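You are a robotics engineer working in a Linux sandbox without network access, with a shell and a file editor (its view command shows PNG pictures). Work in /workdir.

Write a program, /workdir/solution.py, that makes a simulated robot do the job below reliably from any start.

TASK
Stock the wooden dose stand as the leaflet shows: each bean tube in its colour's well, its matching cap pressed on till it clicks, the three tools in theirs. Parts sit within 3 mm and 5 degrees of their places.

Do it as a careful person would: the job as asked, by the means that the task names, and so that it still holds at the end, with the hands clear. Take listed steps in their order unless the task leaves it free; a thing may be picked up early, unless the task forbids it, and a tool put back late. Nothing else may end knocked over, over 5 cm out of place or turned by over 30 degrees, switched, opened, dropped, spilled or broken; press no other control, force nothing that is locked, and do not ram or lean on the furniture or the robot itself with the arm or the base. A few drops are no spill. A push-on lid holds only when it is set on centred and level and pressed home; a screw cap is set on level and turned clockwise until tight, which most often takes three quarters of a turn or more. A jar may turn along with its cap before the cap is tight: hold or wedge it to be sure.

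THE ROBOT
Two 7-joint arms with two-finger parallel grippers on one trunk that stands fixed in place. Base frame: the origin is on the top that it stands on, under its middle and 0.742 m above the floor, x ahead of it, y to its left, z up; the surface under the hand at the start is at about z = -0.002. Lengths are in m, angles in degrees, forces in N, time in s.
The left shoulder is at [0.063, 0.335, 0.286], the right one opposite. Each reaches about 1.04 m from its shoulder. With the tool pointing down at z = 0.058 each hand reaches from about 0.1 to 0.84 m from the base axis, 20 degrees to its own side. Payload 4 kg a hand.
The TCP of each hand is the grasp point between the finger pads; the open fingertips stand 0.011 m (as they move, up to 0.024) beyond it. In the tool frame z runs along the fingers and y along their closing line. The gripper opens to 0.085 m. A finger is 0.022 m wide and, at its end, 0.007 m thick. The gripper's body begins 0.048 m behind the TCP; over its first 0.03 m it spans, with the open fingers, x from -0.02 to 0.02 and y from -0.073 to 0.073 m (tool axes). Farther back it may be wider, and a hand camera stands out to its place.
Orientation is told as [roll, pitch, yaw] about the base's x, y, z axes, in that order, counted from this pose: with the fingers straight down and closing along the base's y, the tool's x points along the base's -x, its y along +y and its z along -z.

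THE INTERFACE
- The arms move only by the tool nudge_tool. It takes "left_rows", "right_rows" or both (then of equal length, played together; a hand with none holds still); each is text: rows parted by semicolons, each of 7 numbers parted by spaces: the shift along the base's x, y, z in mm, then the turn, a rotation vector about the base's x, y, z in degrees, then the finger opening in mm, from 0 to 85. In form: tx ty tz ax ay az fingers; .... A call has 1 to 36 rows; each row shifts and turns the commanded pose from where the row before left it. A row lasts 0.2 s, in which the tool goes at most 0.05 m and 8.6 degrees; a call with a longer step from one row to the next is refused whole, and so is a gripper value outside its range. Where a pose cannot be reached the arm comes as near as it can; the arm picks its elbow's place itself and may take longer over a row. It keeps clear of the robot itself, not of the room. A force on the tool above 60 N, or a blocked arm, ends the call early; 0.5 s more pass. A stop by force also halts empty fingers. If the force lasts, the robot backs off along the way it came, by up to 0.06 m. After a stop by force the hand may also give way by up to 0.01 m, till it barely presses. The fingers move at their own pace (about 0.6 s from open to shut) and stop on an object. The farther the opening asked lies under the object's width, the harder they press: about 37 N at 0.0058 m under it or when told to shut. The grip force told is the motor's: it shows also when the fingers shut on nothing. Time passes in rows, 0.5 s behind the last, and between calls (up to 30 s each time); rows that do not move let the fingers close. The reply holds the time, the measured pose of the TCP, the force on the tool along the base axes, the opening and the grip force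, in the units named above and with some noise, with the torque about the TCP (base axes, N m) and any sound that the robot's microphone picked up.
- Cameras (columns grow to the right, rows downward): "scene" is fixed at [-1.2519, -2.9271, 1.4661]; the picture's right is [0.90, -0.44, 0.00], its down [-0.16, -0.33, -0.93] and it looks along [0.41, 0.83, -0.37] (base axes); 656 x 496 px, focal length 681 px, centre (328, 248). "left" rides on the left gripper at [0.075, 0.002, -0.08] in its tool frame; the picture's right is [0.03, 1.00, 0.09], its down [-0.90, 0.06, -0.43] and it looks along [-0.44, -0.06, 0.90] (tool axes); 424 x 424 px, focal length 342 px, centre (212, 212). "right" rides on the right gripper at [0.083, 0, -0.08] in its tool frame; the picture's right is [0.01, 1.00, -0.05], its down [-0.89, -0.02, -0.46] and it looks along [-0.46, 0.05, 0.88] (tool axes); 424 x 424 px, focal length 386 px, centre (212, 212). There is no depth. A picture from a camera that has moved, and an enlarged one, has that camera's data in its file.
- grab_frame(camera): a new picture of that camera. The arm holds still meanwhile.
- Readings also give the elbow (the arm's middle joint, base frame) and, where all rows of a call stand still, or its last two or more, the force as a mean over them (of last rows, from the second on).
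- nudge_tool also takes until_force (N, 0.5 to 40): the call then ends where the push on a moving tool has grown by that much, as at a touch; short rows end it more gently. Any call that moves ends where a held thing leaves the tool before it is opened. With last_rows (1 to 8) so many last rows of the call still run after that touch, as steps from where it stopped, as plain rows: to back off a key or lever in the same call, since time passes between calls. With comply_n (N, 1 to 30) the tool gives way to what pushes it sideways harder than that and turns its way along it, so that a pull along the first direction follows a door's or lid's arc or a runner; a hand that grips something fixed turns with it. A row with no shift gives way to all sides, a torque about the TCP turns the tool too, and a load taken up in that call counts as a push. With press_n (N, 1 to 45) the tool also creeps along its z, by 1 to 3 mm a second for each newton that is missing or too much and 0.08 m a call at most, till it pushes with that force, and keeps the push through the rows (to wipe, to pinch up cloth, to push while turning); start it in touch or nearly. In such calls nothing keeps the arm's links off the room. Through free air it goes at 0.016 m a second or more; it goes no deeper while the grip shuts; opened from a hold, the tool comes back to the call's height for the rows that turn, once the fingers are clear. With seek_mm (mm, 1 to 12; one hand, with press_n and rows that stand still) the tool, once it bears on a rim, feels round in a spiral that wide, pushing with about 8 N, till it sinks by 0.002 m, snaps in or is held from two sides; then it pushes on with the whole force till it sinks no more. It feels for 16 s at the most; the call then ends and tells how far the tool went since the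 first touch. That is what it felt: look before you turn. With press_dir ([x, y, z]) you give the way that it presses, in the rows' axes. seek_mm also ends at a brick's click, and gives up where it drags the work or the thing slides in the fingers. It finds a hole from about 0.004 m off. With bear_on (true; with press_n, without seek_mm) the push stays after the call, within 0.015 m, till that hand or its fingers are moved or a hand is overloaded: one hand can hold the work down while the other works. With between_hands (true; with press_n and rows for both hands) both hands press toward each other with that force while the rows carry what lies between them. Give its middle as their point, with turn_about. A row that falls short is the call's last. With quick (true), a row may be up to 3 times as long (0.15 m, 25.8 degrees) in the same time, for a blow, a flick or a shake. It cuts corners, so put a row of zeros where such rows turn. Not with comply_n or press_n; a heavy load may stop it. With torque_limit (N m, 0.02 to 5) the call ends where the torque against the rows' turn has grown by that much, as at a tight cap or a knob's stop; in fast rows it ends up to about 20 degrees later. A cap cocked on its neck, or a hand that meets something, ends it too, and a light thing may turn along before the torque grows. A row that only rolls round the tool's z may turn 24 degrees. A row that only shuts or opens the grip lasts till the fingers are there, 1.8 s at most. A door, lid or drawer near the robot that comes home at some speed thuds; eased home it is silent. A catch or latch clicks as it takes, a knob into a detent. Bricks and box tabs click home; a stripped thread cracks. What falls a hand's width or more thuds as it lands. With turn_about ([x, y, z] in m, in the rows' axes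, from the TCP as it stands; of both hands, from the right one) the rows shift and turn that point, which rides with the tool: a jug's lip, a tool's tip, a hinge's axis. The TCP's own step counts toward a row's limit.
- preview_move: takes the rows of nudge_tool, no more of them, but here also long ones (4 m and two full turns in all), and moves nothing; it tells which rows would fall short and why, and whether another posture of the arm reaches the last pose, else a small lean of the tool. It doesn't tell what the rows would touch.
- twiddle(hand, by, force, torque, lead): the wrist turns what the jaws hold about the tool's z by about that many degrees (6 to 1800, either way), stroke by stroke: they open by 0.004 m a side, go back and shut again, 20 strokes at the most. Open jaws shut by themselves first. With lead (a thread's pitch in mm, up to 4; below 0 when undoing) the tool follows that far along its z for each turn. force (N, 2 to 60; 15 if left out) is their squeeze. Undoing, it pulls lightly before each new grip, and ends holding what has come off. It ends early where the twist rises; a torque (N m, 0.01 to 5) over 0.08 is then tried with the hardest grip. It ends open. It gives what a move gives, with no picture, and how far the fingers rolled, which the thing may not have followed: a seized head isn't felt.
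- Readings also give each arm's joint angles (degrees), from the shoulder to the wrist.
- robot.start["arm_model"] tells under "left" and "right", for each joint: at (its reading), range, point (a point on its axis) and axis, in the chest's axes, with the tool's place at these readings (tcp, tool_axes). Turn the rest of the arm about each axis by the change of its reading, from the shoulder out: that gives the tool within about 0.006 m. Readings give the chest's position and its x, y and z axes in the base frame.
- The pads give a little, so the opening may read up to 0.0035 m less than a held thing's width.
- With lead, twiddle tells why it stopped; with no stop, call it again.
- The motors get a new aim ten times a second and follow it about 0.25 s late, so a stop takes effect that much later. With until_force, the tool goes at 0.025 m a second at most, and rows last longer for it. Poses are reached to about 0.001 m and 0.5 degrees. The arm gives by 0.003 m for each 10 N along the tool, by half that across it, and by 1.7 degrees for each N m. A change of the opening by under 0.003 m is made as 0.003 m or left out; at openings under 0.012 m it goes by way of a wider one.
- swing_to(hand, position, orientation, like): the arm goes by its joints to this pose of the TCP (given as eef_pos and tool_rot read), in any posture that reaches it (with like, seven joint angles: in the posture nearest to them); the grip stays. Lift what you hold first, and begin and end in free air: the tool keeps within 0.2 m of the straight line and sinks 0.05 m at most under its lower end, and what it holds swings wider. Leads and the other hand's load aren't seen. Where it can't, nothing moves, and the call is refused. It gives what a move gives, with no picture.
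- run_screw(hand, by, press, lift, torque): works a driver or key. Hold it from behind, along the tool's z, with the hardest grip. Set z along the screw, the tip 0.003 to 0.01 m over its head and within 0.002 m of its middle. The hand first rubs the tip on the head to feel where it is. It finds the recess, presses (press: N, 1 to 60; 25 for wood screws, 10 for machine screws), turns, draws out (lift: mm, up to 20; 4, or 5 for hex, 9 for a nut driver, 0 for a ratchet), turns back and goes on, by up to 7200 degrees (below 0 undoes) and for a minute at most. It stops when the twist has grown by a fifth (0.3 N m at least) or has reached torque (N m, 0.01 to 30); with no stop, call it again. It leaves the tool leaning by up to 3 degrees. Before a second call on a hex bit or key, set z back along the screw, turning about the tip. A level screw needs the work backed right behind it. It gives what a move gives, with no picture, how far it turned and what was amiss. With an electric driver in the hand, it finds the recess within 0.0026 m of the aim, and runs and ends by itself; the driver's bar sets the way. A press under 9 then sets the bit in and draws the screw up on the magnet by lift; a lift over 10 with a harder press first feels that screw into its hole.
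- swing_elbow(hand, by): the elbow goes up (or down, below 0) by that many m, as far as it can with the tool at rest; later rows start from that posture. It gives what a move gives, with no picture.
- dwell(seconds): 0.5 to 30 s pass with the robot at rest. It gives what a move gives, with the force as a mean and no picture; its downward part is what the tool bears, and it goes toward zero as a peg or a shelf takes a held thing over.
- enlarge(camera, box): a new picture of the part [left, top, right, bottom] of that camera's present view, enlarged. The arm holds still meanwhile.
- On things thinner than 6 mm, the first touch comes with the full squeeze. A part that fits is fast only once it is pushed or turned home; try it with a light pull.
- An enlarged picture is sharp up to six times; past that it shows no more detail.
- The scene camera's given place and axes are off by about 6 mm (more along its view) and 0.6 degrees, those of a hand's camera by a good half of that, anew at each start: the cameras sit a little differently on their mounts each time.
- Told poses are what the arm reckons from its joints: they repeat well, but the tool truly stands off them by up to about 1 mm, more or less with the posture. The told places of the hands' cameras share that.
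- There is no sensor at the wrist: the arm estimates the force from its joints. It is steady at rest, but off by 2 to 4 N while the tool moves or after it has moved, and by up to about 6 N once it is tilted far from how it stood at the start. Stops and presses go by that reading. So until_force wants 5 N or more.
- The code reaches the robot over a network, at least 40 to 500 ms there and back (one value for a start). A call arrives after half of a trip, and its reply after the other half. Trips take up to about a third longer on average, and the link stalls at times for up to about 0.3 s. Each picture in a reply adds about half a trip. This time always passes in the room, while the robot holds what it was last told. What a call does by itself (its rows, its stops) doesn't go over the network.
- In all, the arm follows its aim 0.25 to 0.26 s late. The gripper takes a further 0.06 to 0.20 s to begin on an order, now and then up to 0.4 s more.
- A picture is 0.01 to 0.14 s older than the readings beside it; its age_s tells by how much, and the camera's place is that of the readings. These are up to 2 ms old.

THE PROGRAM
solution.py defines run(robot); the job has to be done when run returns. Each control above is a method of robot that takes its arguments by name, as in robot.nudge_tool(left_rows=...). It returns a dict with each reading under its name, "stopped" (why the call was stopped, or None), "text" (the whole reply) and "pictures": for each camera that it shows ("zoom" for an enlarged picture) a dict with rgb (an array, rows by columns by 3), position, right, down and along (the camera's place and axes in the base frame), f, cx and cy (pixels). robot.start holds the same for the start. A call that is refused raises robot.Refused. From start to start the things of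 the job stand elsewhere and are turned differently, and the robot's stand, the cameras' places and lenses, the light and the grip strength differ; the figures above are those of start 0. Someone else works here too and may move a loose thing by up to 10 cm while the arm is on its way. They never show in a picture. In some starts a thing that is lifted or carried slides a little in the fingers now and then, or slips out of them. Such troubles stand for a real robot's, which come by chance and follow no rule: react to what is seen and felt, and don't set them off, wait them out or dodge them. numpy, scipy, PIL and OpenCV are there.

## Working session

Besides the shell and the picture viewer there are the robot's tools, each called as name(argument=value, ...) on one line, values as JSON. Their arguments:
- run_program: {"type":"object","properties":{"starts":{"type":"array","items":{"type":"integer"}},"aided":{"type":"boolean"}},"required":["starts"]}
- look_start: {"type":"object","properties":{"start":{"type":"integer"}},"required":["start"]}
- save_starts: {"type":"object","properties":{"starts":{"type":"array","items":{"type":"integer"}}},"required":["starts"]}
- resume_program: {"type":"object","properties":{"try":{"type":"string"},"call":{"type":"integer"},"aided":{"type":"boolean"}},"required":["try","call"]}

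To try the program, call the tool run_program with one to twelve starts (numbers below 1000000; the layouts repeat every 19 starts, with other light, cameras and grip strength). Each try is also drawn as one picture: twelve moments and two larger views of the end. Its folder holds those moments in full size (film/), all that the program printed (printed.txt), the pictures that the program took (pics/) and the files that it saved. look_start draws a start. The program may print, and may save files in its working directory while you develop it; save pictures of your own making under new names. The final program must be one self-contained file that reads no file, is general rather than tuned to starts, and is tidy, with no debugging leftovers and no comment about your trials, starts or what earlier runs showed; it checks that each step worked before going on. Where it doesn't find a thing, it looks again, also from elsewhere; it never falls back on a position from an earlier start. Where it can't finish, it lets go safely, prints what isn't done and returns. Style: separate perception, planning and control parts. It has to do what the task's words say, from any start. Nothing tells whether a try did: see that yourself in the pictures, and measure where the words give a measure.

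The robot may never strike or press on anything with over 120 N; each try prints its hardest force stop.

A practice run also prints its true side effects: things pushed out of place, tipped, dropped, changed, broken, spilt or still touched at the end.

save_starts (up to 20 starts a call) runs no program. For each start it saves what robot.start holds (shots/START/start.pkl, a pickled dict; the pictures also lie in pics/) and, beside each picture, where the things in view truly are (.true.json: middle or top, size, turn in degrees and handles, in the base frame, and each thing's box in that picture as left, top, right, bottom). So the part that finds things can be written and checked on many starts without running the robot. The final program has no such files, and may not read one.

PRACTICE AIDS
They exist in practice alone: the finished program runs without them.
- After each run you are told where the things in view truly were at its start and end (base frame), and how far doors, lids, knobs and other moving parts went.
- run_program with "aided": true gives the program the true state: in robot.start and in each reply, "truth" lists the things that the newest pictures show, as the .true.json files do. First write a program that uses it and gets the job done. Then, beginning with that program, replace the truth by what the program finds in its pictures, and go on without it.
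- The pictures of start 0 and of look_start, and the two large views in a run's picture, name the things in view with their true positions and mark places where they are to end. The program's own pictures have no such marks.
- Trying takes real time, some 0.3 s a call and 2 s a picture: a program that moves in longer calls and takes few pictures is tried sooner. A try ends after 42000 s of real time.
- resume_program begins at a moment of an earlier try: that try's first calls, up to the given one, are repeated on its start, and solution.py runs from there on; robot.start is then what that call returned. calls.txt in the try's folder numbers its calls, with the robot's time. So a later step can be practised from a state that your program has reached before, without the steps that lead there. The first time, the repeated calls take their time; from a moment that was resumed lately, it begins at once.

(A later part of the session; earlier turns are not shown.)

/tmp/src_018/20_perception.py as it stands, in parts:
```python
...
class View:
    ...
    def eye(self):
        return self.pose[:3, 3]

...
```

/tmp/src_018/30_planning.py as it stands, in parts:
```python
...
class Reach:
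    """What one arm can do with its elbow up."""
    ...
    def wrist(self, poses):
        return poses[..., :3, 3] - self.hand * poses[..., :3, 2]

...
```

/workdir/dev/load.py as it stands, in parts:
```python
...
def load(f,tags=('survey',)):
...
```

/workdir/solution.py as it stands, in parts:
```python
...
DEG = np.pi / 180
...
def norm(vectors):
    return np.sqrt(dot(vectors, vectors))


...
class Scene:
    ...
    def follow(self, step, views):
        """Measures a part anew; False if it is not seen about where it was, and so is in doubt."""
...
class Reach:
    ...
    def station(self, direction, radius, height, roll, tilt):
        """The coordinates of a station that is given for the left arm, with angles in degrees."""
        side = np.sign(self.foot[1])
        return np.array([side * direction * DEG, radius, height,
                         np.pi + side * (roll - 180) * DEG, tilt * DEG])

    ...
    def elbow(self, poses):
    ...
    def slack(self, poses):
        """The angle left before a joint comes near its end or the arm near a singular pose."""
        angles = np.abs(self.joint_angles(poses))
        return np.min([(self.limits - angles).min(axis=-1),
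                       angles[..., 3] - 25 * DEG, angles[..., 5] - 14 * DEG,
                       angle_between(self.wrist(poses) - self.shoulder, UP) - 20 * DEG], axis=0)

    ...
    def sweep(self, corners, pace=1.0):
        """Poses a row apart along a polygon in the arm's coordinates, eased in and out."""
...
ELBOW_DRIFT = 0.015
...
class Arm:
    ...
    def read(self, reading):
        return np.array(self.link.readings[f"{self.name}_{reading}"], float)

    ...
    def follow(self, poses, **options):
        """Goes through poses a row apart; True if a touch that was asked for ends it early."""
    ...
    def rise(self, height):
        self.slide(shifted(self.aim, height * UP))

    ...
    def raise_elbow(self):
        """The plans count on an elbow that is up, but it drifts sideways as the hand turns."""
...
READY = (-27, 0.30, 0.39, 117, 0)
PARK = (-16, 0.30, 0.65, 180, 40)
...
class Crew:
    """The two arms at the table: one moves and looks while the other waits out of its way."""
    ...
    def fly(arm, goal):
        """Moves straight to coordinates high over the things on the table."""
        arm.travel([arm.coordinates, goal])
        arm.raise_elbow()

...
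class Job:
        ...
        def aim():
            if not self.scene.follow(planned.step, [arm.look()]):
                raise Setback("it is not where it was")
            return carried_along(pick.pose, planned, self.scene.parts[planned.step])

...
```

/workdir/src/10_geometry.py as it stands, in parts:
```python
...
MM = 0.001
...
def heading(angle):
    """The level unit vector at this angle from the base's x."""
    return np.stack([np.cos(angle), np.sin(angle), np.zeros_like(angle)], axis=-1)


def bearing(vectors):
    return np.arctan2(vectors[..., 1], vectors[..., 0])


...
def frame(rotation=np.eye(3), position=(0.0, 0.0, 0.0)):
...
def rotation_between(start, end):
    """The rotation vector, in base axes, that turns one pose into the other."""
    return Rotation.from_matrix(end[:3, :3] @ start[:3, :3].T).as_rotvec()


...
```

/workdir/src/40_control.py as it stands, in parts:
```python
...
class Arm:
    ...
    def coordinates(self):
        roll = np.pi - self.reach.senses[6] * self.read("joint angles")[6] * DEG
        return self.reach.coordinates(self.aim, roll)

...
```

run_program(starts=[49,50,51,52,53,54], aided=true)

```text
start 49: the program ran to its end; ended at 2387 s after 1328 calls; force stops 0; side effects: none; picture: runs/019_start49/film.png
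truly, at the start (base frame, m): bean tube middle [0.195, 0.062, 0.045], turned 158.0 degrees; bean tube middle [0.501, 0.383, 0.045], turned 117.0 degrees; bean tube middle [0.23, 0.24, 0.045], turned 4.0 degrees; bean tube middle [0.637, 0.352, 0.045], turned 123.0 degrees; bean tube middle [0.13, 0.076, 0.045], turned -88.0 degrees; bean tube middle [0.234, 0.344, 0.045], turned 36.0 degrees; bean mister middle [0.424, 0.31, 0.04], turned -90.0 degrees; grinder brush middle [0.52, 0.231, 0.054], turned -7.0 degrees; dosing funnel middle [0.447, 0.096, 0.018], turned -46.0 degrees; tube cap middle [0.036, -0.211, 0.001], turned 10.0 degrees; tube cap middle [0.166, 0.013, 0.001], turned -70.0 degrees; tube cap middle [0.343, -0.187, 0.001], turned -46.0 degrees; tube cap middle [0.272, -0.242, 0.001], turned 90.0 degrees; tube cap middle [0.394, -0.328, 0.001], turned -179.0 degrees; tube cap middle [0.42, -0.218, 0.001], turned -87.0 degrees; tube holder middle [0.418, 0.283, 0.005], turned -103.0 degrees
truly, at the end (base frame, m): bean tube middle [0.363, 0.109, 0.058], turned 93.0 degrees; bean tube middle [0.357, 0.054, 0.058], turned 74.0 degrees; bean tube middle [0.352, -0.002, 0.058], turned -55.0 degrees; bean tube middle [0.346, -0.059, 0.058], turned 170.0 degrees; bean tube middle [0.304, 0.172, 0.058], turned -127.0 degrees; bean tube middle [0.298, 0.116, 0.058], turned -18.0 degrees; bean mister middle [0.292, 0.06, 0.049], turned 85.0 degrees; grinder brush middle [0.286, 0.004, 0.063], turned -108.0 degrees; dosing funnel middle [0.281, -0.053, 0.042], turned -46.0 degrees; tube cap middle [0.368, 0.166, 0.108], turned 52.0 degrees; tube cap middle [0.363, 0.109, 0.108], turned -57.0 degrees; tube cap middle [0.357, 0.054, 0.108], turned 56.0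 degrees; tube cap middle [0.352, -0.002, 0.108], turned -32.0 degrees; tube cap middle [0.346, -0.059, 0.108], turned -131.0 degrees; tube cap middle [0.304, 0.172, 0.108], turned -93.0 degrees; tube cap middle [0.298, 0.116, 0.108], turned -26.0 degrees

start 50: the program ran to its end; ended at 3405 s after 1852 calls; force stops 0; side effects: bc mister is still touched; picture: runs/019_start50/film.png
truly, at the start (base frame, m): bean tube middle [0.347, 0.308, 0.041], turned -1.0 degrees; bean tube middle [0.391, 0.094, 0.041], turned 177.0 degrees; bean tube middle [0.149, 0.168, 0.041], turned -121.0 degrees; bean tube middle [0.412, 0.02, 0.041], turned -42.0 degrees; bean tube middle [0.153, 0.083, 0.041], turned -95.0 degrees; bean mister middle [0.362, 0.209, 0.037], turned 152.0 degrees; grinder brush middle [0.461, 0.147, 0.05], turned 23.0 degrees; dosing funnel middle [0.576, 0.165, 0.016], turned 42.0 degrees; tube cap middle [0.176, -0.3, 0.0], turned 178.0 degrees; tube cap middle [0.352, -0.242, 0.0], turned -121.0 degrees; tube cap middle [0.276, -0.3, 0.0], turned 121.0 degrees; tube cap middle [0.321, -0.354, 0.0], turned -47.0 degrees; leaflet middle [0.534, -0.12, 0.128], turned -95.0 degrees; tube holder middle [0.36, 0.183, 0.004], turned -95.0 degrees; dose stand middle [0.262, -0.046, 0.012], turned -93.0 degrees
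truly, at the end (base frame, m): bean tube middle [0.305, 0.058, 0.053], turned -138.0 degrees; bean tube middle [0.302, 0.005, 0.053], turned -176.0 degrees; bean tube middle [0.582, 0.288, 0.041], turned 12.0 degrees; bean tube middle [0.297, -0.101, 0.053], turned -152.0 degrees; bean tube middle [0.094, 0.139, 0.005], turned -96.0 degrees; bean tube middle [0.243, 0.061, 0.053], turned -58.0 degrees; bean tube middle [0.241, 0.008, 0.053], turned 1.0 degrees; bean mister middle [0.238, -0.048, 0.072], turned 47.0 degrees; grinder brush middle [0.235, -0.098, 0.058], turned -14.0 degrees; dosing funnel middle [0.233, -0.151, 0.039], turned -28.0 degrees; tube cap middle [0.302, 0.005, 0.1], turned 95.0 degrees; tube cap middle [0.352, -0.242, 0.0], turned -121.0 degrees; tube cap middle [0.297, -0.101, 0.1], turned 28.0 degrees; tube cap middle [0.114, -0.036, 0.0], turned 93.0 degrees; tube cap middle [0.271, 0.025, 0.04], turned 96.0 degrees; dose stand middle [0.262, -0.046, 0.012], turned -93.0 degrees

start 51: the program ran to its end; ended at 3525 s after 2075 calls; force stops 0; side effects: none; picture: runs/019_start51/film.png
truly, at the start (base frame, m): bean tube middle [0.332, 0.163, 0.047], turned -76.0 degrees; bean tube middle [0.448, 0.158, 0.047], turned -84.0 degrees; bean tube middle [0.174, 0.221, 0.047], turned 137.0 degrees; bean tube middle [0.471, 0.373, 0.047], turned -45.0 degrees; bean mister middle [0.368, 0.274, 0.043], turned -155.0 degrees; grinder brush middle [0.473, 0.219, 0.056], turned -59.0 degrees; dosing funnel middle [0.515, 0.282, 0.021], turned -137.0 degrees; tube cap middle [0.427, -0.035, 0.006], turned -120.0 degrees; tube cap middle [0.497, -0.326, 0.006], turned 163.0 degrees; tube cap middle [0.435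, -0.279, 0.006], turned -180.0 degrees; leaflet middle [0.587, -0.052, 0.135], turned -91.0 degrees; tube holder middle [0.367, 0.248, 0.009], turned -91.0 degrees; copper hopper middle [0.366, -0.356, 0.028], turned -47.0 degrees; dose stand middle [0.307, -0.016, 0.018], turned -91.0 degrees
truly, at the end (base frame, m): bean tube middle [0.347, 0.092, 0.06], turned -22.0 degrees; bean tube middle [0.346, 0.037, 0.06], turned -72.0 degrees; bean tube middle [0.344, -0.017, 0.06], turned 171.0 degrees; bean tube middle [0.344, -0.071, 0.06], turned 104.0 degrees; bean tube middle [0.342, -0.125, 0.06], turned -49.0 degrees; bean tube middle [0.284, 0.093, 0.06], turned 120.0 degrees; bean tube middle [0.283, 0.039, 0.06], turned -65.0 degrees; bean mister middle [0.282, -0.015, 0.052], turned 108.0 degrees; grinder brush middle [0.28, -0.07, 0.065], turned -118.0 degrees; dosing funnel middle [0.28, -0.124, 0.045], turned 69.0 degrees; tube cap middle [0.347, 0.092, 0.108], turned 140.0 degrees; tube cap middle [0.346, 0.037, 0.108], turned 123.0 degrees; tube cap middle [0.344, -0.017, 0.108], turned 136.0 degrees; tube cap middle [0.344, -0.071, 0.108], turned 157.0 degrees; tube cap middle [0.342, -0.125, 0.108], turned 23.0 degrees; tube cap middle [0.284, 0.093, 0.108], turned -124.0 degrees

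start 52: the program ran to its end; ended at 3138 s after 1521 calls; force stops 0; side effects: none; picture: runs/019_start52/film.png
truly, at the start (base frame, m): bean tube middle [0.531, 0.31, 0.049], turned 111.0 degrees; bean tube middle [0.12, 0.113, 0.049], turned 106.0 degrees; bean tube middle [0.245, 0.278, 0.049], turned -70.0 degrees; bean tube middle [0.472, 0.335, 0.049], turned -146.0 degrees; bean tube middle [0.269, 0.097, 0.049], turned -172.0 degrees; bean tube middle [0.509, 0.119, 0.049], turned 19.0 degrees; bean mister middle [0.447, 0.252, 0.045], turned -14.0 degrees; grinder brush middle [0.551, 0.188, 0.058], turned 161.0 degrees; dosing funnel middle [0.495, 0.051, 0.022], turned -164.0 degrees; tube cap middle [0.292, -0.29, 0.006], turned 142.0 degrees; tube cap middle [0.474, -0.125, 0.006], turned 89.0 degrees; tube cap middle [0.404, -0.3, 0.006], turned -138.0 degrees; tube cap middle [0.502, -0.396, 0.006], turned -28.0 degrees; tube cap middle [0.122, -0.094, 0.006], turned 130.0 degrees; tube cap middle [0.292, -0.23, 0.006], turned 107.0 degrees; leaflet middle [0.633, -0.067, 0.122], turned -93.0 degrees
truly, at the end (base frame, m): bean tube middle [0.54, 0.023, 0.062], turned 51.0 degrees; bean tube middle [0.514, -0.025, 0.062], turned -148.0 degrees; bean tube middle [0.488, -0.075, 0.062], turned 95.0 degrees; bean tube middle [0.461, -0.123, 0.062], turned -154.0 degrees; bean tube middle [0.435, -0.173, 0.062], turned 161.0 degrees; bean tube middle [0.496, 0.038, 0.08], turned 94.0 degrees; bean tube middle [0.554, 0.108, 0.011], turned 15.0 degrees; bean mister middle [0.447, 0.253, 0.045], turned -14.0 degrees; grinder brush middle [0.551, 0.188, 0.058], turned 161.0 degrees; dosing funnel middle [0.553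, -0.057, 0.016], turned -168.0 degrees; tube cap middle [0.54, 0.023, 0.111], turned 136.0 degrees; tube cap middle [0.505, -0.139, 0.006], turned 102.0 degrees; tube cap middle [0.488, -0.075, 0.111], turned -114.0 degrees; tube cap middle [0.461, -0.123, 0.111], turned -178.0 degrees; tube cap middle [0.435, -0.173, 0.111], turned 2.0 degrees; tube cap middle [0.122, -0.094, 0.006], turned 130.0 degrees

start 53: the program ran to its end; ended at 1177 s after 808 calls; force stops 0; side effects: none; picture: runs/019_start53/film.png
truly, at the start (base frame, m): bean tube middle [0.383, 0.38, 0.05], turned 92.0 degrees; bean tube middle [0.391, 0.18, 0.05], turned -95.0 degrees; bean tube middle [0.1, 0.084, 0.05], turned 120.0 degrees; bean tube middle [0.173, 0.174, 0.05], turned -115.0 degrees; bean tube middle [0.164, 0.23, 0.05], turned -86.0 degrees; bean mister middle [0.351, 0.312, 0.045], turned 51.0 degrees; grinder brush middle [0.457, 0.26, 0.058], turned 64.0 degrees; dosing funnel middle [0.366, 0.029, 0.024], turned 177.0 degrees; tube cap middle [0.368, -0.034, 0.008], turned -47.0 degrees; tube cap middle [0.079, -0.063, 0.008], turned -29.0 degrees; tube cap middle [0.134, 0.003, 0.008], turned -124.0 degrees; tube cap middle [0.359, -0.198, 0.008], turned -135.0 degrees; tube cap middle [0.147, -0.289, 0.008], turned -125.0 degrees; leaflet middle [0.54, -0.02, 0.138], turned -91.0 degrees; tube holder middle [0.351, 0.286, 0.011], turned -89.0 degrees; dose stand middle [0.256, -0.015, 0.02], turned -89.0 degrees
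truly, at the end (base frame, m): bean tube middle [0.293, 0.093, 0.062], turned 38.0 degrees; bean tube middle [0.293, 0.039, 0.062], turned -96.0 degrees; bean tube middle [0.295, -0.015, 0.062], turned 144.0 degrees; bean tube middle [0.295, -0.069, 0.062], turned -150.0 degrees; bean tube middle [0.296, -0.123, 0.062], turned -93.0 degrees; bean tube middle [0.231, 0.093, 0.062], turned 11.0 degrees; bean tube middle [0.232, 0.039, 0.062], turned -175.0 degrees; bean mister middle [0.231, -0.015, 0.054], turned -2.0 degrees; grinder brush middle [0.232, -0.069, 0.067], turned 10.0 degrees; dosing funnel middle [0.233, -0.123, 0.047], turned -177.0 degrees; tube cap middle [0.293, 0.039, 0.11], turned -59.0 degrees; tube cap middle [0.295, -0.015, 0.11], turned -168.0 degrees; tube cap middle [0.295, -0.069, 0.11], turned 170.0 degrees; tube cap middle [0.296, -0.123, 0.11], turned -149.0 degrees; tube cap middle [0.232, 0.039, 0.11], turned 140.0 degrees

start 54: the program ran to its end; ended at 1717 s after 879 calls; force stops 0; side effects: none; picture: runs/019_start54/film.png
truly, at the start (base frame, m): bean tube middle [0.423, 0.023, 0.047], turned -18.0 degrees; bean tube middle [0.153, 0.178, 0.047], turned 33.0 degrees; bean tube middle [0.559, 0.189, 0.047], turned 133.0 degrees; bean tube middle [0.213, 0.359, 0.047], turned 31.0 degrees; bean tube middle [0.425, 0.128, 0.047], turned -37.0 degrees; bean tube middle [0.268, 0.361, 0.047], turned -136.0 degrees; bean mister middle [0.39, 0.26, 0.043], turned -144.0 degrees; grinder brush middle [0.499, 0.201, 0.056], turned 72.0 degrees; dosing funnel middle [0.592, 0.308, 0.02], turned 123.0 degrees; tube cap middle [0.403, -0.178, 0.004], turned 27.0 degrees; leaflet middle [0.574,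 -0.092, 0.138], turned -96.0 degrees; tube holder middle [0.39, 0.233, 0.007], turned -92.0 degrees; dose stand middle [0.291, -0.019, 0.017], turned -100.0 degrees
truly, at the end (base frame, m): bean tube middle [0.348, 0.085, 0.06], turned -18.0 degrees; bean tube middle [0.339, 0.03, 0.06], turned 3.0 degrees; bean tube middle [0.329, -0.025, 0.06], turned -11.0 degrees; bean tube middle [0.32, -0.081, 0.06], turned -17.0 degrees; bean tube middle [0.311, -0.136, 0.06], turned -168.0 degrees; bean tube middle [0.284, 0.097, 0.06], turned 62.0 degrees; bean tube middle [0.275, 0.041, 0.06], turned 56.0 degrees; bean mister middle [0.265, -0.014, 0.052], turned -102.0 degrees; grinder brush middle [0.256, -0.07, 0.065], turned 24.0 degrees; dosing funnel middle [0.246, -0.126, 0.045], turned 15.0 degrees; tube cap middle [0.339, 0.03, 0.11], turned 118.0 degrees; tube cap middle [0.329, -0.025, 0.11], turned 76.0 degrees; tube cap middle [0.32, -0.081, 0.11], turned -110.0 degrees; tube cap middle [0.275, 0.041, 0.11], turned 160.0 degrees
```

```bash
cd /workdir && rm -rf runs/*/pics; python3 dev/sm.py '019*'; cat dev/ep.py
```

```text
## 019_start49 The stand is stocked. | END calls 1328 pics 187 cpu 204 real 2117 MB 479
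  explore:stand v  tube0:stand v  tube4:DEVDROP,search,stand v  cap2:DEVDROP,search  cap3:DEVDROP,search,lay_over,not where5,stand v  cap4:stand v  tube5:DEVDROP,search,stand v  cap6:not where  funnel9:stand v  brush8:DEVDROP,search,lay_over,stand v  mister7:SLID,stand v
## 019_start50 KeyboardInterrupt: dev limit | END calls 1852 pics 287 cpu 809 real 3308 MB 479
  tube0:DEVDROP,search,make_room4,lay_over6,blocked6,not where4  tube1:SLID,stand v  tube2:blocked18  tube3:DEVDROP,search,blocked2  tube4:lay_over2,not where9  tube5:stand v  cap5:DEVDROP,search,make_room16,no way8  mister7:SLID,Traceback
## 019_start51 The stand is stocked. | END calls 2075 pics 305 cpu 451 real 3100 MB 479
  tube2:SLID,DEVDROP,search,make_room,lay_over2,stand v  tube3:DEVDROP,search,lay_over,not seen,stand v  tube4:DEVDROP,search,lay_over,not seen,not where  cap0:slipped,DEVDROP,search2,stand v  cap1:DEVDROP,search  tube5:SLID  tube6:DEVDROP,search,lay_over,blocked4,not where6  funnel9:slipped,DEVDROP,search2,make_room,lay_over  mister7:SLID2  tube6:slipped,search,not where4,stand v  cap6:stand v
## 019_start52 KeyboardInterrupt: dev limit | END calls 1521 pics 238 cpu 1032 real 3325 MB 577
  tube1:SLID2,lay_over,not seen,not where,stand v4  cap1:make_room16,not where,no way8  tube5:DEVDROP,search3,tour,not where  tube6:DEVDROP,search3,tour,Traceback
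## 019_start53 The stand is stocked. | END calls 808 pics 103 cpu 107 real 1200 MB 479
  cap0:not where  mister7:SLID2
## 019_start54 The stand is stocked. | END calls 879 pics 112 cpu 115 real 1596 MB 479
  tube0:stand v  tube3:SLID  tube4:SLID,DEVDROP,search,lay_over,stand v  cap2:DEVDROP,search,stand v  tube5:SLID  cap6:SLID  funnel9:stand v
import sys,re,glob
# ep.py run step [occurrence] [from] [count]: compact log of one step
f=glob.glob(f'/workdir/runs/{sys.argv[1].replace("_","*start")}/log.txt')[0]
B=[b for b in re.split(r'\n(?=complete |finish )',open(f).read()) if b.split()[1]==sys.argv[2]]
a=[int(x) for x in sys.argv[3:]]+[0,0,40][len(sys.argv)-3:]
L=[re.sub(r' t=\S+','',re.sub(r'\s+',' ',l)).replace('[ ','[').replace(' ]',']').replace('true-seen','e').replace('approach -> ','>').replace('foot-seat','fs').replace(' '+sys.argv[2],'').strip()[:150] for l in B[a[0]].split('\n') if not re.search(r'drift|insert -> False|went since|lineup',l)]
print(len(L),' / '.join(L[a[1]:a[1]+a[2]]))
```

```bash
cd /workdir && python3 dev/ep.py 019_52 tube1 0 0 60; echo; python3 dev/ep.py 019_50 tube0 0 0 75; echo; python3 dev/ep.py 019_50 tube2 0 0 12
```

```text
43 complete / fetch / >left [84. -0.] m1.29 o0.046 / follow v22-22 True 1.21 moved [-0.9 0.3 -0.] e [0.8 0.2 -0.3] tilt 0 / follow v23-23 True 1.19 moved [-0.1 -0. -0.] e [0.9 0.3 -0.3] tilt 0 / insert / >left [90. -0.] m1.27 o0.036 / stand v24-24 False moved 0.0 / stand v25-28 False moved 0.0 / stand v25-28 True moved 134.5 / sight v28 SLID [4.1 0. 4.] 2.2deg e [4. -8.9 -23.2] tilt 22 fs [-124. -128.1 185.5] / >left [-114. 2.] m1.24 o0.036 / feel True off [-0.5 -1.5 14.7] / follow v29-29 False -0.00 moved [0. 0. 0.] e [5.3 18. 18.8] tilt 25 / orange tube: it is not seen in its seat / examine v30-33 True 0.70@[0.522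 0.001 0.097] ax[-0.14 -0.47 -0.87] e [-3.2 -8.6 -16.1] tilt 25 / fetch / >left [74. -24.] m-0.77 o0.046 / follow v34-34 True 0.68 moved [-0.3 0.1 -0.] e [-2.9 -8.7 -16.] tilt 25 [-0.136 -0.468 -0.873] / follow v35-35 False 0.25 moved [0. 0. 0.] e [-2.9 -8.7 -16.] tilt 25 [-0.136 -0.468 -0.873] / orange tube: it is not where it was / examine v36-39 True 0.69@[0.521 -0. 0.099] ax[-0.1 -0.4 -0.91] e [-2.5 -7.6 -17.9] tilt 25 / fetch / >left [76. -36.] m-0.62 o0.046 / follow v40-40 True 0.67 moved [0.1 0.3 -0.] e [-2.5 -7.8 -17.9] tilt 25 [-0.113 -0.401 -0.909] / follow v41-41 True 0.72 moved [-0.6 0. 0.] e [-1.9 -7.9 -17.9] tilt 25 [-0.114 -0.4 -0.909] / insert / > / lay_over / >left [66. 30.] m2.10 o0.036 / feel True off [1.4 0.1 12.9] / examine v42-45 True 1.13@[0.187 -0.442 0.01] ax[0.42 0.91 0.01] e [-0.8 0.2 1.5] tilt 90 / fetch / >left [65. 36.] m0.78 o0.046 / follow v46-46 True 1.12 moved [-1.1 0.2 -0.] e [0.2 -0. 1.5] tilt 90 [0.414 0.91 0.005] / follow v47-47 True 1.18 moved [0. 0.1 -0.1] e [0.2 -0.1 1.6] tilt 90 [0.416 0.909 0.005] / insert / >left [66. -54.] m1.24 o0.036 / stand v48-48 True moved 1.7 / sight v48 SLID [5.2 0. -0.7] 1.5deg e [-1.3 -2.6 -0.1] tilt 4 fs [3.7 0.4 39.9] / >left [66. -52.] m1.25 o0.036 / feel True off [0.3 0.4 7.7] / follow v49-49 True 0.88 moved [-0.4 -0.1 -0.] e [0.6 0.3 -0.2] tilt 0

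119 complete / fetch / >left [-228. -0.] m1.23 o0.044 / follow v18-18 True 1.14 moved [0.5 -0.3 0.] e [0.8 -0.7 -0.4] tilt 0 / follow v19-19 True 1.10 moved [0. -0.1 0.1] e [0.7 -0.6 -0.4] tilt 0 / insert / DEVDROP@[0.321 0.089 0.148] ax[0.01 0. 1.] / red tube: dev drop / search / follow tube2 v20-23 False -0.00 moved [0. 0. 0.] e [11.7 -32.5 -35.4] tilt 90 / follow tube4 v20-23 False 0.00 moved [0. 0. 0.] e [-9.7 41.5 -35.3] tilt 90 / find v20-23 0.92@[0.353 0.058 0.005] ax[0.05 -1. 0.01] e [0.3 0.1 0.8] tilt 90 5s / examine v24-27 True 0.99@[0.353 0.058 0.005] ax[0.05 -1. 0.] e [0.3 0.2 1.] tilt 90 / examine tube2 v28-31 True 1.03 tube2@[0.402 0.061 0.005] ax[0.52 -0.85 0.] e [-0.2 0.7 0.9] tilt 90 / examine tube2 v32-35 True 1.03 tube2@[0.402 0.061 0.005] ax[0.52 -0.86 0.] e [-0.1 0.7 0.8] tilt 90 / examine tube4 v36-39 True 0.92 tube4@[0.372 -0.036 0.005] ax[-0.5 -0.86 0.] e [0.8 -0.2 1.1] tilt 90 / examine tube4 v40-43 True 0.85 tube4@[0.373 -0.036 0.005] ax[-0.52 -0.85 0.01] e [0.5 0.1 1.2] tilt 90 / fetch / > / fetch -> False / make_room / > / fetch tube2 / >left [-239. -0.] m-1.77 o0.034 / follow tube2 v44-44 True 1.12 moved [0.1 -0.1 -0.] e [-0.2 0.9 0.9] tilt 90 [0.521 -0.853 0.003] / follow tube2 v45-45 False 0.00 moved [0. 0. 0.] e [-0.2 0.9 0.9] tilt 90 [0.521 -0.853 0.003] / red tube: it is not where it was / examine v46-49 True 0.99@[0.353 0.058 0.005] ax[0.05 -1. 0.] e [0.4 0.3 1.] tilt 90 / examine tube2 v50-53 True 1.00 tube2@[0.402 0.061 0.006] ax[0.52 -0.85 0.] e [-0.1 0.8 0.4] tilt 90 / fetch / > / fetch -> False / make_room / > / fetch tube2 / >right [-59. 36.] m-0.74 o0.044 / follow tube2 v54-54 True 0.99 moved [0.1 0.4 -0.1] e [-0.2 0.4 0.4] tilt 90 [0.519 -0.855 0.002] / follow tube2 v55-55 True 0.66 moved [0.1 -0.3 -0.1] e [-0.3 0.7 0.5] tilt 90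 [0.52 -0.854 0.002] / lay_over / >right [6. -54.] m2.38 o0.034 / feel True off [0.2 0.5 15.6] / examine tube2 v56-59 True 1.31 tube2@[0.582 0.289 0.041] ax[0. 0. 1.] e [0.2 -1. -0.2] tilt 0 / fetch / > / fetch -> False / make_room / >left [-177. 12.] m1.74 o0.000 stroke [0.018 0.001 0.] / feel True off [0.6 -0.2 9.6] / examine v60-63 True 0.98@[0.361 0.057 0.005] ax[0.05 -1. 0.01] e [0.3 0.6 0.9] tilt 90 / fetch / > / fetch -> False / make_room / >left [-87. -0.] m2.24 o0.000 stroke [-0.001 0.015 0.] / feel True off [-0.8 -0.7 9.5] / examine v64-67 True 1.06@[0.359 0.072 0.005] ax[0.05 -1. 0.] e [0.5 -0.1 -0.1] tilt 90 / fetch / >left [-87. -0.] m-2.79 o0.044 / follow v68-68 True 1.11 moved [0.5 -0.2 -0.] e [0.1 0.1 -0.1] tilt 90 [0.058 -0.998 0.003] / follow v69-69 False 0.00 moved [0. 0. 0.] e [0.1 0.1 -0.1] tilt 90 [0.058 -0.998 0.003] / red tube: it is not where it was / examine v70-73 True 1.03@[0.36 0.072 0.005] ax[0.05 -1. 0.] e [0.4 -0. 0.] tilt 90 / fetch / >left [-87. -0.] m-2.80 o0.044 / follow v74-74 True 1.09 moved [0.5 -0.4 0.] e [-0.1 0.3 0.] tilt 90 [0.056 -0.998 0.004] / follow v75-75 False 0.00 moved [0. 0. 0.] e [-0.1 0.3 0.] tilt 90 [0.056 -0.998 0.004] / red tube: it is not where it was / examine v76-79 True 1.01@[0.36 0.072 0.005] ax[0.05 -1. 0.01] e [0.5 0. 0.1] tilt 90 / fetch / >left [-87. -0.] m-2.85 o0.044 / follow v80-80 True 1.05 moved [0.3 -0.2 0.] e [0.2 0.3 0.] tilt 90 [0.055 -0.998 0.005] / follow v81-81 False 0.00 moved [0. 0. 0.] e [0.2 0.3 0.] tilt 90 [0.055 -0.998 0.005] / red tube: it is not where it was / examine v82-85 True 1.00@[0.36 0.072 0.005] ax[0.05 -1. 0.01] e [0.4 -0. 0.2] tilt 90 / fetch

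28 complete / fetch / TEXT ['the left upper arm leant on something, up to 65 N', 'hardest press of base, trunk or arm so far: 72 N', 'stops so far: 4', 'stopped in row 9 (l / yellow tube: stopped in row 9 (left hand): the arm was blocked (upper arm on something outside); the commanded pose is now the measured one / examine v106-109 True 1.28@[0.582 0.289 0.041] ax[0. 0. 1.] e [0.5 -1.1 -0.1] tilt 0 / fetch / TEXT ['the left upper arm leant on something, up to 51 N', 'hardest press of base, trunk or arm so far: 72 N', 'stops so far: 5', 'stopped in row 2 (l / yellow tube: stopped in row 2 (left hand): the arm was blocked (upper arm on something outside); the commanded pose is now the measured one / TEXT ['the left upper arm leant on something, up to 62 N', 'hardest press of base, trunk or arm so far: 72 N', 'stops so far: 6', 'stopped in row 10 ( / yellow tube: stopped in row 10 (left hand): the arm was blocked (upper arm on something outside); the commanded pose is now the measured one / TEXT ['the left upper arm leant on something, up to 69 N', 'hardest press of base, trunk or arm so far: 72 N', 'stops so far: 7', 'stopped in row 4 (l / yellow tube: stopped in row 4 (left hand): the arm was blocked (upper arm on something outside); the commanded pose is now the measured one
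```

```bash
cd /workdir && python3 dev/ep.py 019_50 tube0 0 75 60 | cut -c1-3000; echo; python3 dev/ep.py 019_51 tube6 0 0 36; head -c 600 runs/019_start50/calls.txt; grep -n -m2 blocked runs/019_start50/calls.txt | cut -c1-300
```

```text
119 >left [-267. -0.] m-2.64 o0.044 / follow v86-86 True 1.08 moved [-0.1 0. -0.1] e [0.5 -0.1 0.3] tilt 90 [0.055 -0.998 0.006] / follow v87-87 True 0.85 moved [0.2 -0.1 -0.1] e [0.3 0. 0.4] tilt 90 [0.057 -0.998 0.007] / insert / > / lay_over / >left [-42. -1.] m0.50 o0.034 / feel True off [0.8 -0.3 14.] / examine v88-91 True 0.84@[0.203 -0.239 0.005] ax[-0.74 0.67 0.] e [-0.1 -1.6 0.5] tilt 90 / fetch / >left [-222. -0.] m-1.18 o0.044 / follow v92-92 True 1.05 moved [-0.7 -0.1 0.] e [0.7 -1.5 0.4] tilt 90 [-0.742 0.67 0.002] / follow v93-93 True 0.59 moved [-0. -0.2 0.2] e [0.7 -1.3 0.2] tilt 90 [-0.742 0.671 0.001] / insert / > / lay_over / TEXT ['the left upper arm leant on something, up to 57 N', 'hardest press of base, trunk or arm so far: 51 N', 'stops so far: 1', 'stopped in row 7 (l / red tube: stopped in row 7 (left hand): the arm was blocked (upper arm on something outside); the commanded pose is now the measured one / insert / > / lay_over / TEXT ['the left upper arm leant on something, up to 82 N', 'hardest press of base, trunk or arm so far: 72 N', 'stops so far: 2', 'stopped in row 4 (l / red tube: stopped in row 4 (left hand): the arm was blocked (upper arm on something outside); the commanded pose is now the measured one / insert / > / lay_over / TEXT ['the left upper arm leant on something, up to 73 N', 'hardest press of base, trunk or arm so far: 72 N', 'stops so far: 3', 'stopped in row 5 (l / red tube: stopped in row 5 (left hand): the arm was blocked (upper arm on something outside); the commanded pose is now the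 measured one / insert / > / lay_over / >left [-156. 0.] m1.39 o0.034 / feel True off [0.2 -0.6 14.4] / examine v94-97 True 0.91@[0.114 -0.167 0.004] ax[-0.91 -0.4 0.] e [0.7 -0.6 0.7] tilt 90 / fetch / >left [24. -36.] m0.22 o0.044 / follow v98-98 True 1.06 moved [1.7 0.6 0.] e [-1. -1.2 0.7] tilt 90 [-0.91 -0.415 0.004] / follow v99-99 True 0.60 moved [2.4 1.9 0.1] e [-3.4 -3. 0.6] tilt 90 [-0.908 -0.418 0.004] / insert / >left [30. 54.] m1.18 o0.034 / sight v100 e [1.1 0.4 4.3] tilt 0 fs [0. 0.6 39.9] / >left [30. 54.] m1.18 o0.034 / feel True off [-0.4 -0.6 3.9] / follow v101-101 True 0.51 moved [0.5 -0.5 0.] e [0.7 0.3 -0.9] tilt 0

61 complete / fetch / >right [42. -24.] m0.90 o0.045 / follow v164-164 True 1.04 moved [1.1 1.2 0.] e [-0.5 -0.2 0.2] tilt 0 / follow v165-165 True 0.99 moved [-0.2 0.1 -0.2] e [-0.4 -0.3 0.3] tilt 0 / insert / TEXT ['heard: thud'] F [-0.2, 1.7, -0.1] / DEVDROP@[0.539 0.202 0.171] ax[-0.06 0. 1.] / white tube: dev drop / search / find v166-169 0.61@[0.646 0.25 0.011] ax[1. 0.08 0.01] e [-10.7 -0. 0.4] tilt 90 11s / TEXT ['the left upper arm leant on something, up to 59 N', 'hardest press of base, trunk or arm so far: 57 N', 'stops so far: 1', 'stopped in row 7 (l / white tube: stopped in row 7 (left hand): the arm was blocked (upper arm on something outside); the commanded pose is now the measured one / TEXT ['the left upper arm leant on something, up to 62 N', 'hardest press of base, trunk or arm so far: 59 N', 'stops so far: 2', 'stopped in row 6 (l / white tube: stopped in row 6 (left hand): the arm was blocked (upper arm on something outside); the commanded pose is now the measured one / examine v170-172 True 1.15@[0.636 0.25 0.01] ax[1. 0.07 0.] e [-0.5 0.4 0.6] tilt 90 / fetch / >right [-176. 45.] m-0.63 o0.045 / follow v173-173 True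 0.68 moved [1.5 0. -0.1] e [-2. 0.4 0.6] tilt 90 [0.997 0.081 0.003] / follow v174-174 False 0.00 moved [0. 0. 0.] e [-2. 0.4 0.6] tilt 90 [0.997 0.081 0.003] / white tube: it is not where it was / examine v175-178 True 1.18@[0.635 0.25 0.011] ax[1. 0.06 0.] e [-0.3 -0. 0.5] tilt 90 / fetch / >right [-176. 45.] m-0.61 o0.045 / follow v179-179 True 0.66 moved [1.7 -0.4 -0.1] e [-2. 0.4 0.5] tilt 90 [0.997 0.08 0.001] / follow v180-180 False 0.00 moved [0. 0. 0.] e [-2. 0.4 0.5] tilt 90 [0.997 0.08 0.001] / white tube: it is not where it was / examine v181-184 True 1.17@[0.635 0.249 0.01] ax[1. 0.08 0.] e [-0.3 0.5 0.7] tilt 90 / fetch / >right [-176. 45.] m-0.85 o0.045 / follow v185-185 True 0.67 moved [1.6 0.2 -0.] e [-1.9 0.4 0.8] tilt 90 [0.997 0.078 0.002] / follow v186-186 False 0.00 moved [0. 0. 0.] e [-1.9 0.4 0.8] tilt 90 [0.997 0.078 0.002] / white tube: it is not where it was / examine v187-190 True 1.18@[0.635 0.25 0.01] ax[1. 0.06 0.] e [-0.3 0.2 0.6] tilt 90 / fetch / >right [-176. 45.] m-0.70 o0.045
1 1.0 s nudge_tool
2 3.1 s nudge_tool
3 4.9 s nudge_tool
4 6.8 s nudge_tool
5 8.7 s nudge_tool
6 9.9 s nudge_tool
7 12.0 s nudge_tool
8 13.9 s nudge_tool
9 15.7 s nudge_tool
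10 17.6 s nudge_tool
11 19.4 s nudge_tool
12 20.3 s nudge_tool
13 20.5 s enlarge
14 22.5 s nudge_tool
15 24.0 s swing_to
16 25.8 s nudge_tool
17 26.9 s nudge_tool
18 27.0 s enlarge
19 29.4 s nudge_tool
20 30.2 s nudge_tool
21 30.4 s enlarge
22 32.6 s nudge_tool
23 34.5 s nudge_tool
24 35.3 s nudge_tool
25 35.5 s enlarge
26 37.5 s nudge_tool
27 39.4 s nudge_tool
28 40.3 s nudge_tool
29 40.4 s enlarge
30 42.9 s nudge_tool
31
```

```bash
cd /workdir && grep -n -B6 -m1 "leant on" runs/019_start50/log.txt | cut -c1-120;  grep -n -B4 -m1 "leant on" runs/019_start51/log.txt | cut -c1-120; cat > dev/elbow_run.py <<'E'

import pickle
def run(robot):
    crew=Crew(robot); L=[]; rng=np.random.default_rng(1)
    for arm in reversed(crew.arms):
        arm.rise(max(READY[2] - arm.aim[2, 3], 0)); crew.fly(arm, arm.reach.station(*READY)); crew.fly(arm, arm.reach.station(*PARK))
    arm=crew.arms[1]; R=arm.reach; crew.fly(arm,R.station(*READY))
    def note(tag,P=None): L.append((tag,arm.read('joint angles'),arm.read('elbow'),arm.pose,P,crew.link.readings['time_s'],crew.link.readings['text'] if tag=='swing' else ''))
    lo=np.array([-10*DEG,0.2,0.33,50*DEG,-35*DEG]); hi=np.array([45*DEG,0.5,0.42,310*DEG,35*DEG])
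    n=0
    while n<40:
        c=arm.coordinates; g=rng.uniform(lo,hi)
        if n%2==0: k=rng.integers(5); g=np.where(np.arange(5)==k,g,c)
        P=R.sweep([c,g])
        if R.slack(P).min()<0 or P[:,1,3].max()>0.05: continue
        n+=1; note('start')
        for leg in np.array_split(P,1+len(P)//6):
            arm.follow(leg); note('leg',leg)
        if norm(arm.read("elbow") - R.elbow(arm.pose)) > ELBOW_DRIFT:
            arm.raise_elbow(); note('swing')
    pickle.dump((L,robot.start['arm_model'],robot.start['chest position']),open('elbow.pkl','wb'))
E
cat src/*.py dev/elbow_run.py > solution.py
```

```text
102-    follow tube0 v92-92 True 1.05 moved [-0.7 -0.1  0. ] true-seen [ 0.7 -1.5  0.4] tilt 90 [-0.742  0.67   0.002]
103-    follow tube0 v93-93 True 0.59 moved [-0.  -0.2  0.2] true-seen [ 0.7 -1.3  0.2] tilt 90 [-0.742  0.671  0.001]
104-  insert t=1186/1064
105-    approach -> 
106-  insert -> False
107-  lay_over t=1186/1064
108:      TEXT ['the left upper arm leant on something, up to 57 N', 'hardest press of base, trunk or arm so far: 51 N',
303-      DEVDROP tube6@[0.539 0.202 0.171] ax[-0.06  0.    1.  ]
304-white tube: dev drop
305-  search tube6 t=1930/1738
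306-    find v166-169 0.61 tube6@[0.646 0.25  0.011] ax[1.   0.08 0.01] true-seen [-10.7  -0.    0.4] tilt 90 11s
307:    TEXT ['the left upper arm leant on something, up to 59 N', 'hardest press of base, trunk or arm so far: 57 N', '
```

run_program(starts=[50], aided=true)

```text
start 50: the program crashed; ended at 166 s after 98 calls; force stops 0; side effects: none; picture: runs/020_start50/film.png
truly, at the start (base frame, m): bean tube middle [0.347, 0.308, 0.041], turned -1.0 degrees; bean tube middle [0.391, 0.094, 0.041], turned 177.0 degrees; bean tube middle [0.149, 0.168, 0.041], turned -121.0 degrees; bean tube middle [0.412, 0.02, 0.041], turned -42.0 degrees; bean tube middle [0.153, 0.083, 0.041], turned -95.0 degrees; bean mister middle [0.362, 0.209, 0.037], turned 152.0 degrees; grinder brush middle [0.461, 0.147, 0.05], turned 23.0 degrees; dosing funnel middle [0.576, 0.165, 0.016], turned 42.0 degrees; tube cap middle [0.176, -0.3, 0.0], turned 178.0 degrees; tube cap middle [0.352, -0.242, 0.0], turned -121.0 degrees; tube cap middle [0.276, -0.3, 0.0], turned 121.0 degrees; tube cap middle [0.321, -0.354, 0.0], turned -47.0 degrees; leaflet middle [0.534, -0.12, 0.128], turned -95.0 degrees; tube holder middle [0.36, 0.183, 0.004], turned -95.0 degrees; dose stand middle [0.262, -0.046, 0.012], turned -93.0 degrees
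truly, at the end (base frame, m): bean tube middle [0.347, 0.308, 0.041], turned -1.0 degrees; bean tube middle [0.391, 0.094, 0.041], turned 177.0 degrees; bean tube middle [0.149, 0.168, 0.041], turned -121.0 degrees; bean tube middle [0.412, 0.02, 0.041], turned -42.0 degrees; bean tube middle [0.153, 0.083, 0.041], turned -95.0 degrees; bean mister middle [0.362, 0.209, 0.037], turned 152.0 degrees; grinder brush middle [0.461, 0.147, 0.05], turned 23.0 degrees; dosing funnel middle [0.576, 0.165, 0.016], turned 42.0 degrees; tube cap middle [0.176, -0.3, 0.0], turned 178.0 degrees; tube cap middle [0.352, -0.242, 0.0], turned -121.0 degrees; tube cap middle [0.131, -0.274, 0.0], turned 3.0 degrees; tube cap middle [0.276, -0.3, 0.0], turned 121.0 degrees; tube cap middle [0.321, -0.354, 0.0], turned -47.0 degrees; leaflet middle [0.534, -0.12, 0.128], turned -95.0 degrees
Traceback (most recent call last):
  File "solution.py", line 2202, in run
    arm.follow(leg); note('leg',leg)
    ~~~~~~~~~~^^^^^
  File "solution.py", line 1735, in follow
    raise Setback(stop)
<run_path>.Setback: stopped in row 5 (right hand): the arm was blocked (hand on something outside); the commanded pose is now the measured one
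```

```bash
cd /workdir && sed -i 's/0.2,0.33,50/0.2,0.34,50/; s/P\[:,1,3\].max()>0.05/P[:,1,3].max()>0.05 or P[:,0,3].max()>0.52 or P[:,1,3].min()<-0.45/; s/^    pickle.dump((L/        pickle.dump((L/' dev/elbow_run.py; cat src/*.py dev/elbow_run.py > solution.py
```

```text
(no output)
```

run_program(starts=[50], aided=true)

```text
start 50: the program ran to its end; ended at 170 s after 105 calls; force stops 0; side effects: none; picture: runs/021_start50/film.png
truly, at the start (base frame, m): bean tube middle [0.347, 0.308, 0.041], turned -1.0 degrees; bean tube middle [0.391, 0.094, 0.041], turned 177.0 degrees; bean tube middle [0.149, 0.168, 0.041], turned -121.0 degrees; bean tube middle [0.412, 0.02, 0.041], turned -42.0 degrees; bean tube middle [0.153, 0.083, 0.041], turned -95.0 degrees; bean mister middle [0.362, 0.209, 0.037], turned 152.0 degrees; grinder brush middle [0.461, 0.147, 0.05], turned 23.0 degrees; dosing funnel middle [0.576, 0.165, 0.016], turned 42.0 degrees; tube cap middle [0.176, -0.3, 0.0], turned 178.0 degrees; tube cap middle [0.352, -0.242, 0.0], turned -121.0 degrees; tube cap middle [0.276, -0.3, 0.0], turned 121.0 degrees; tube cap middle [0.321, -0.354, 0.0], turned -47.0 degrees; leaflet middle [0.534, -0.12, 0.128], turned -95.0 degrees; tube holder middle [0.36, 0.183, 0.004], turned -95.0 degrees; dose stand middle [0.262, -0.046, 0.012], turned -93.0 degrees
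truly, at the end (base frame, m): bean tube middle [0.347, 0.308, 0.041], turned -1.0 degrees; bean tube middle [0.391, 0.094, 0.041], turned 177.0 degrees; bean tube middle [0.149, 0.168, 0.041], turned -121.0 degrees; bean tube middle [0.412, 0.02, 0.041], turned -42.0 degrees; bean tube middle [0.153, 0.083, 0.041], turned -95.0 degrees; bean mister middle [0.362, 0.209, 0.037], turned 152.0 degrees; grinder brush middle [0.461, 0.147, 0.05], turned 23.0 degrees; dosing funnel middle [0.576, 0.165, 0.016], turned 42.0 degrees; tube cap middle [0.176, -0.3, 0.0], turned 178.0 degrees; tube cap middle [0.352, -0.242, 0.0], turned -121.0 degrees; tube cap middle [0.276, -0.3, 0.0], turned 121.0 degrees; tube cap middle [0.321, -0.354, 0.0], turned -47.0 degrees; copper hopper middle [0.268, -0.435, 0.027], turned -100.0 degrees; leaflet middle [0.534, -0.12, 0.128], turned -95.0 degrees
```

```bash
cd /workdir && cat > dev/elbow_t.py <<'E'
exec(open('/workdir/dev/load.py').read())
L,M,chest=pickle.load(open(glob.glob('/workdir/runs/021*/elbow.pkl')[0],'rb')); m=M['right']; chest=np.array(chest); R=Reach(m,chest)
def fk(q):
    T=np.eye(4); P=[];A=[]
    for p,a,at,x in zip(m['point'],m['axis'],m['at'],q):
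        p=np.array(p)+chest; P.append(T[:3,:3]@p+T[:3,3]); A.append(T[:3,:3]@a); r=Rotation.from_rotvec(np.array(a)*(x-at*DEG)).as_matrix(); T=T@frame(r,p-r@p)
    return T@frame(np.array(m['tool_axes']).T,np.array(m['tcp'])+chest),np.array(P),np.array(A)
def sim(q,poses,w=np.ones(7)):
    for G in poses:
        for _ in range(3):
            T,P,A=fk(q); J=np.vstack([np.cross(A,T[:3,3]-P).T,A.T]); e=np.r_[G[:3,3]-T[:3,3],rotation_between(T,G)]
            q=q+w*(np.linalg.pinv(J*w)@e)
    return q
def side(e,pose): return (e-R.elbow(pose))@heading(bearing(R.wrist(pose)-R.foot)+np.pi/2)/MM
if __name__=='__main__':
  for a,b in list(zip(L,L[1:]))[:75]:
    if b[0]=='start': continue
    s=f'{b[0]} {side(a[2],a[3]):5.0f}->{side(b[2],b[3]):5.0f}'
    if b[0]=='leg':
        q=sim(a[1]*DEG,b[4]); dc=R.coordinates(b[3],R.coordinates(a[3])[3])-R.coordinates(a[3]); s+=f' pinv {side(fk(q)[1][3],b[3]):5.0f} dc {(dc/[DEG,MM,MM,DEG,DEG]).round()}'
    print(s,b[1].round()[:4],'%.1fs'%(b[5]-a[5]))
E
python3 dev/elbow_t.py
```

```text
leg    -3->   -3 pinv    -3 dc [  0.   1.   1.  -0. -13.] [ 16.  -2. -10.  94.] 1.3s
leg    -3->   -4 pinv    -3 dc [  2.   5.  -2. -37.   6.] [ 16.  -1. -12.  93.] 1.7s
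leg    -4->   -4 pinv    -4 dc [  2.   5.  -2. -41.   7.] [ 17.  -0. -13.  92.] 1.6s
leg    -4->   -6 pinv    -6 dc [  2.   5.  -1. -40.   6.] [ 18.   0. -14.  92.] 1.8s
leg    -6->   -7 pinv    -7 dc [  2.   5.  -2. -40.   7.] [ 19.   1. -15.  93.] 1.7s
leg    -7->   -8 pinv    -8 dc [  2.   4.  -1. -28.   5.] [ 21.   2. -15.  93.] 1.5s
leg    -8->   -8 pinv    -8 dc [-0. -1. 20.  0. -0.] [ 21.   2. -15.  90.] 1.1s
leg    -8->   -7 pinv    -6 dc [-23.  -0. -27.  36.  -1.] [ 8.  2. -4. 95.] 1.5s
leg    -7->   -4 pinv    -5 dc [-15.  -1. -20.  25.   0.] [-0.  2.  3. 99.] 1.4s
leg    -4->   -3 pinv    -4 dc [-0. 25. -0. -0.  0.] [-0.  5.  3. 95.] 1.1s
leg    -3->   -7 pinv    -7 dc [ 8. -4. -4. 34.  2.] [ 2.  5. -3. 97.] 2.0s
leg    -7->  -12 pinv   -12 dc [ 8. -3. -4. 37.  3.] [  3.   5. -11.  98.] 1.9s
leg   -12->  -15 pinv   -16 dc [ 6. -3. -3. 28.  2.] [  3.   5. -17. 100.] 1.7s
swing   -15->   -6 [ 18.   5.  -1. 100.] 1.5s
leg    -6->   -6 pinv    -6 dc [-0. -0. 63.  0. -0.] [18.  3. -1. 90.] 1.3s
leg    -6->   -3 pinv    -3 dc [  7. -48.  -1.   5.  -2.] [20. -3. -5. 95.] 1.4s
leg    -3->    6 pinv     5 dc [  6. -47.  -1.   5.  -2.] [ 23. -10.  -7. 100.] 1.3s
leg     6->   14 pinv    14 dc [ -0.   3.   0. -43.  -0.] [ 15.  -9. -13. 100.] 1.8s
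leg    14->   24 pinv    24 dc [ -0.   0.   0. -39.   0.] [  7.  -9. -19. 100.] 1.7s
leg    24->   34 pinv    34 dc [  0.  -1.   0. -39.   0.] [  0. -10. -24. 100.] 1.8s
leg    34->   42 pinv    43 dc [  0.   0.   0. -36.   0.] [ -6. -10. -29.  99.] 1.7s
swing    42->   -1 [ 28. -10.  -2. 100.] 2.4s
leg    -1->  -10 pinv    -9 dc [  7.  98. -45. -19. -10.] [31.  4. -8. 93.] 1.7s
leg   -10->  -10 pinv    -9 dc [-0. -0.  0.  0. -1.] [31.  4. -8. 93.] 1.1s
leg   -10->  -11 pinv   -11 dc [-7. 21. -4. 42. -6.] [24.  7. -7. 90.] 1.7s
leg   -11->  -15 pinv   -15 dc [-8. 24. -3. 47. -7.] [16. 11. -9. 86.] 1.7s
leg   -15->  -20 pinv   -20 dc [-8. 25. -4. 46. -7.] [  7.  14. -11.  83.] 1.7s
leg   -20->  -21 pinv   -25 dc [-8. 22. -4. 46. -7.] [ -0.  17. -10.  81.] 1.6s
leg   -21->  -26 pinv   -26 dc [-5. 17. -3. 32. -5.] [ -6.  20. -12.  80.] 1.5s
swing   -26->   -7 [ 1. 19. -1. 80.] 1.4s
leg    -7->   -7 pinv    -7 dc [ 0. -1. 51. -0.  0.] [ 1. 18. -1. 72.] 1.3s
leg    -7->   -5 pinv    -5 dc [  1. -62. -24. -25.   8.] [ 3. 10.  0. 86.] 1.4s
leg    -5->   -5 pinv    -5 dc [  1. -59. -24. -25.   8.] [ 5.  2.  1. 97.] 1.5s
leg    -5->   -9 pinv    -9 dc [26.  1.  0. -0. -0.] [ 18.   3. -12.  97.] 1.8s
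leg    -9->   -7 pinv    -7 dc [  1. -10.  13. -41.  16.] [ 19.   1. -12.  96.] 1.9s
leg    -7->   -5 pinv    -5 dc [  2.  -9.  11. -38.  14.] [ 20.   0. -13.  99.] 1.7s
leg    -5->   -4 pinv    -5 dc [  1.  -7.  11. -34.  13.] [ 20.  -0. -14. 103.] 1.7s
leg    -4->   -5 pinv    -5 dc [ 1.  2. -0. 41.  0.] [ 21.  -0. -14. 103.] 1.8s
leg    -5->   -5 pinv    -5 dc [-0. -2.  1. 46.  0.] [ 21.  -0. -13. 103.] 1.9s
leg    -5->   -5 pinv    -5 dc [ 0. -1. -0. 34.  0.] [ 21.  -0. -13. 103.] 1.7s
leg    -5->  -12 pinv   -12 dc [ -5.  53.   4. -26. -13.] [ 21.   6. -10.  90.] 1.6s
leg   -12->  -10 pinv   -10 dc [ -5.  58.   6. -30. -15.] [23. 13. -3. 76.] 1.7s
leg   -10->   -4 pinv    -4 dc [ -3.  39.   3. -21. -10.] [23. 19.  1. 67.] 1.5s
leg    -4->    1 pinv     1 dc [  0.   0.   0. -21.   0.] [25. 19.  4. 67.] 1.5s
leg     1->   -4 pinv    -5 dc [  -3. -105.  -26.   33.   13.] [21.  4.  2. 91.] 1.8s
leg    -4->   -7 pinv    -7 dc [ -2. -83. -21.  25.  10.] [ 20.  -6.   2. 108.] 1.5s
leg    -7->   -3 pinv    -4 dc [ -1.   1.   0. -34.  -0.] [ 14.  -6.  -2. 108.] 1.7s
leg    -3->    0 pinv    -0 dc [  1.  -1.  -1. -39.   0.] [ 10.  -6.  -6. 108.] 1.6s
leg     0->    2 pinv     2 dc [  0.   1.   1. -27.   0.] [  8.  -6.  -8. 107.] 1.5s
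leg     2->   -1 pinv    -1 dc [-3.  3. 28. 35.  6.] [  9.  -6.  -5. 105.] 1.7s
leg    -1->   -5 pinv    -5 dc [-3.  2. 29. 34.  7.] [ 11.  -6.  -0. 103.] 1.6s
leg    -5->    1 pinv     0 dc [13.  1. -0.  0. -0.] [ 17.  -6.  -7. 103.] 1.6s
```

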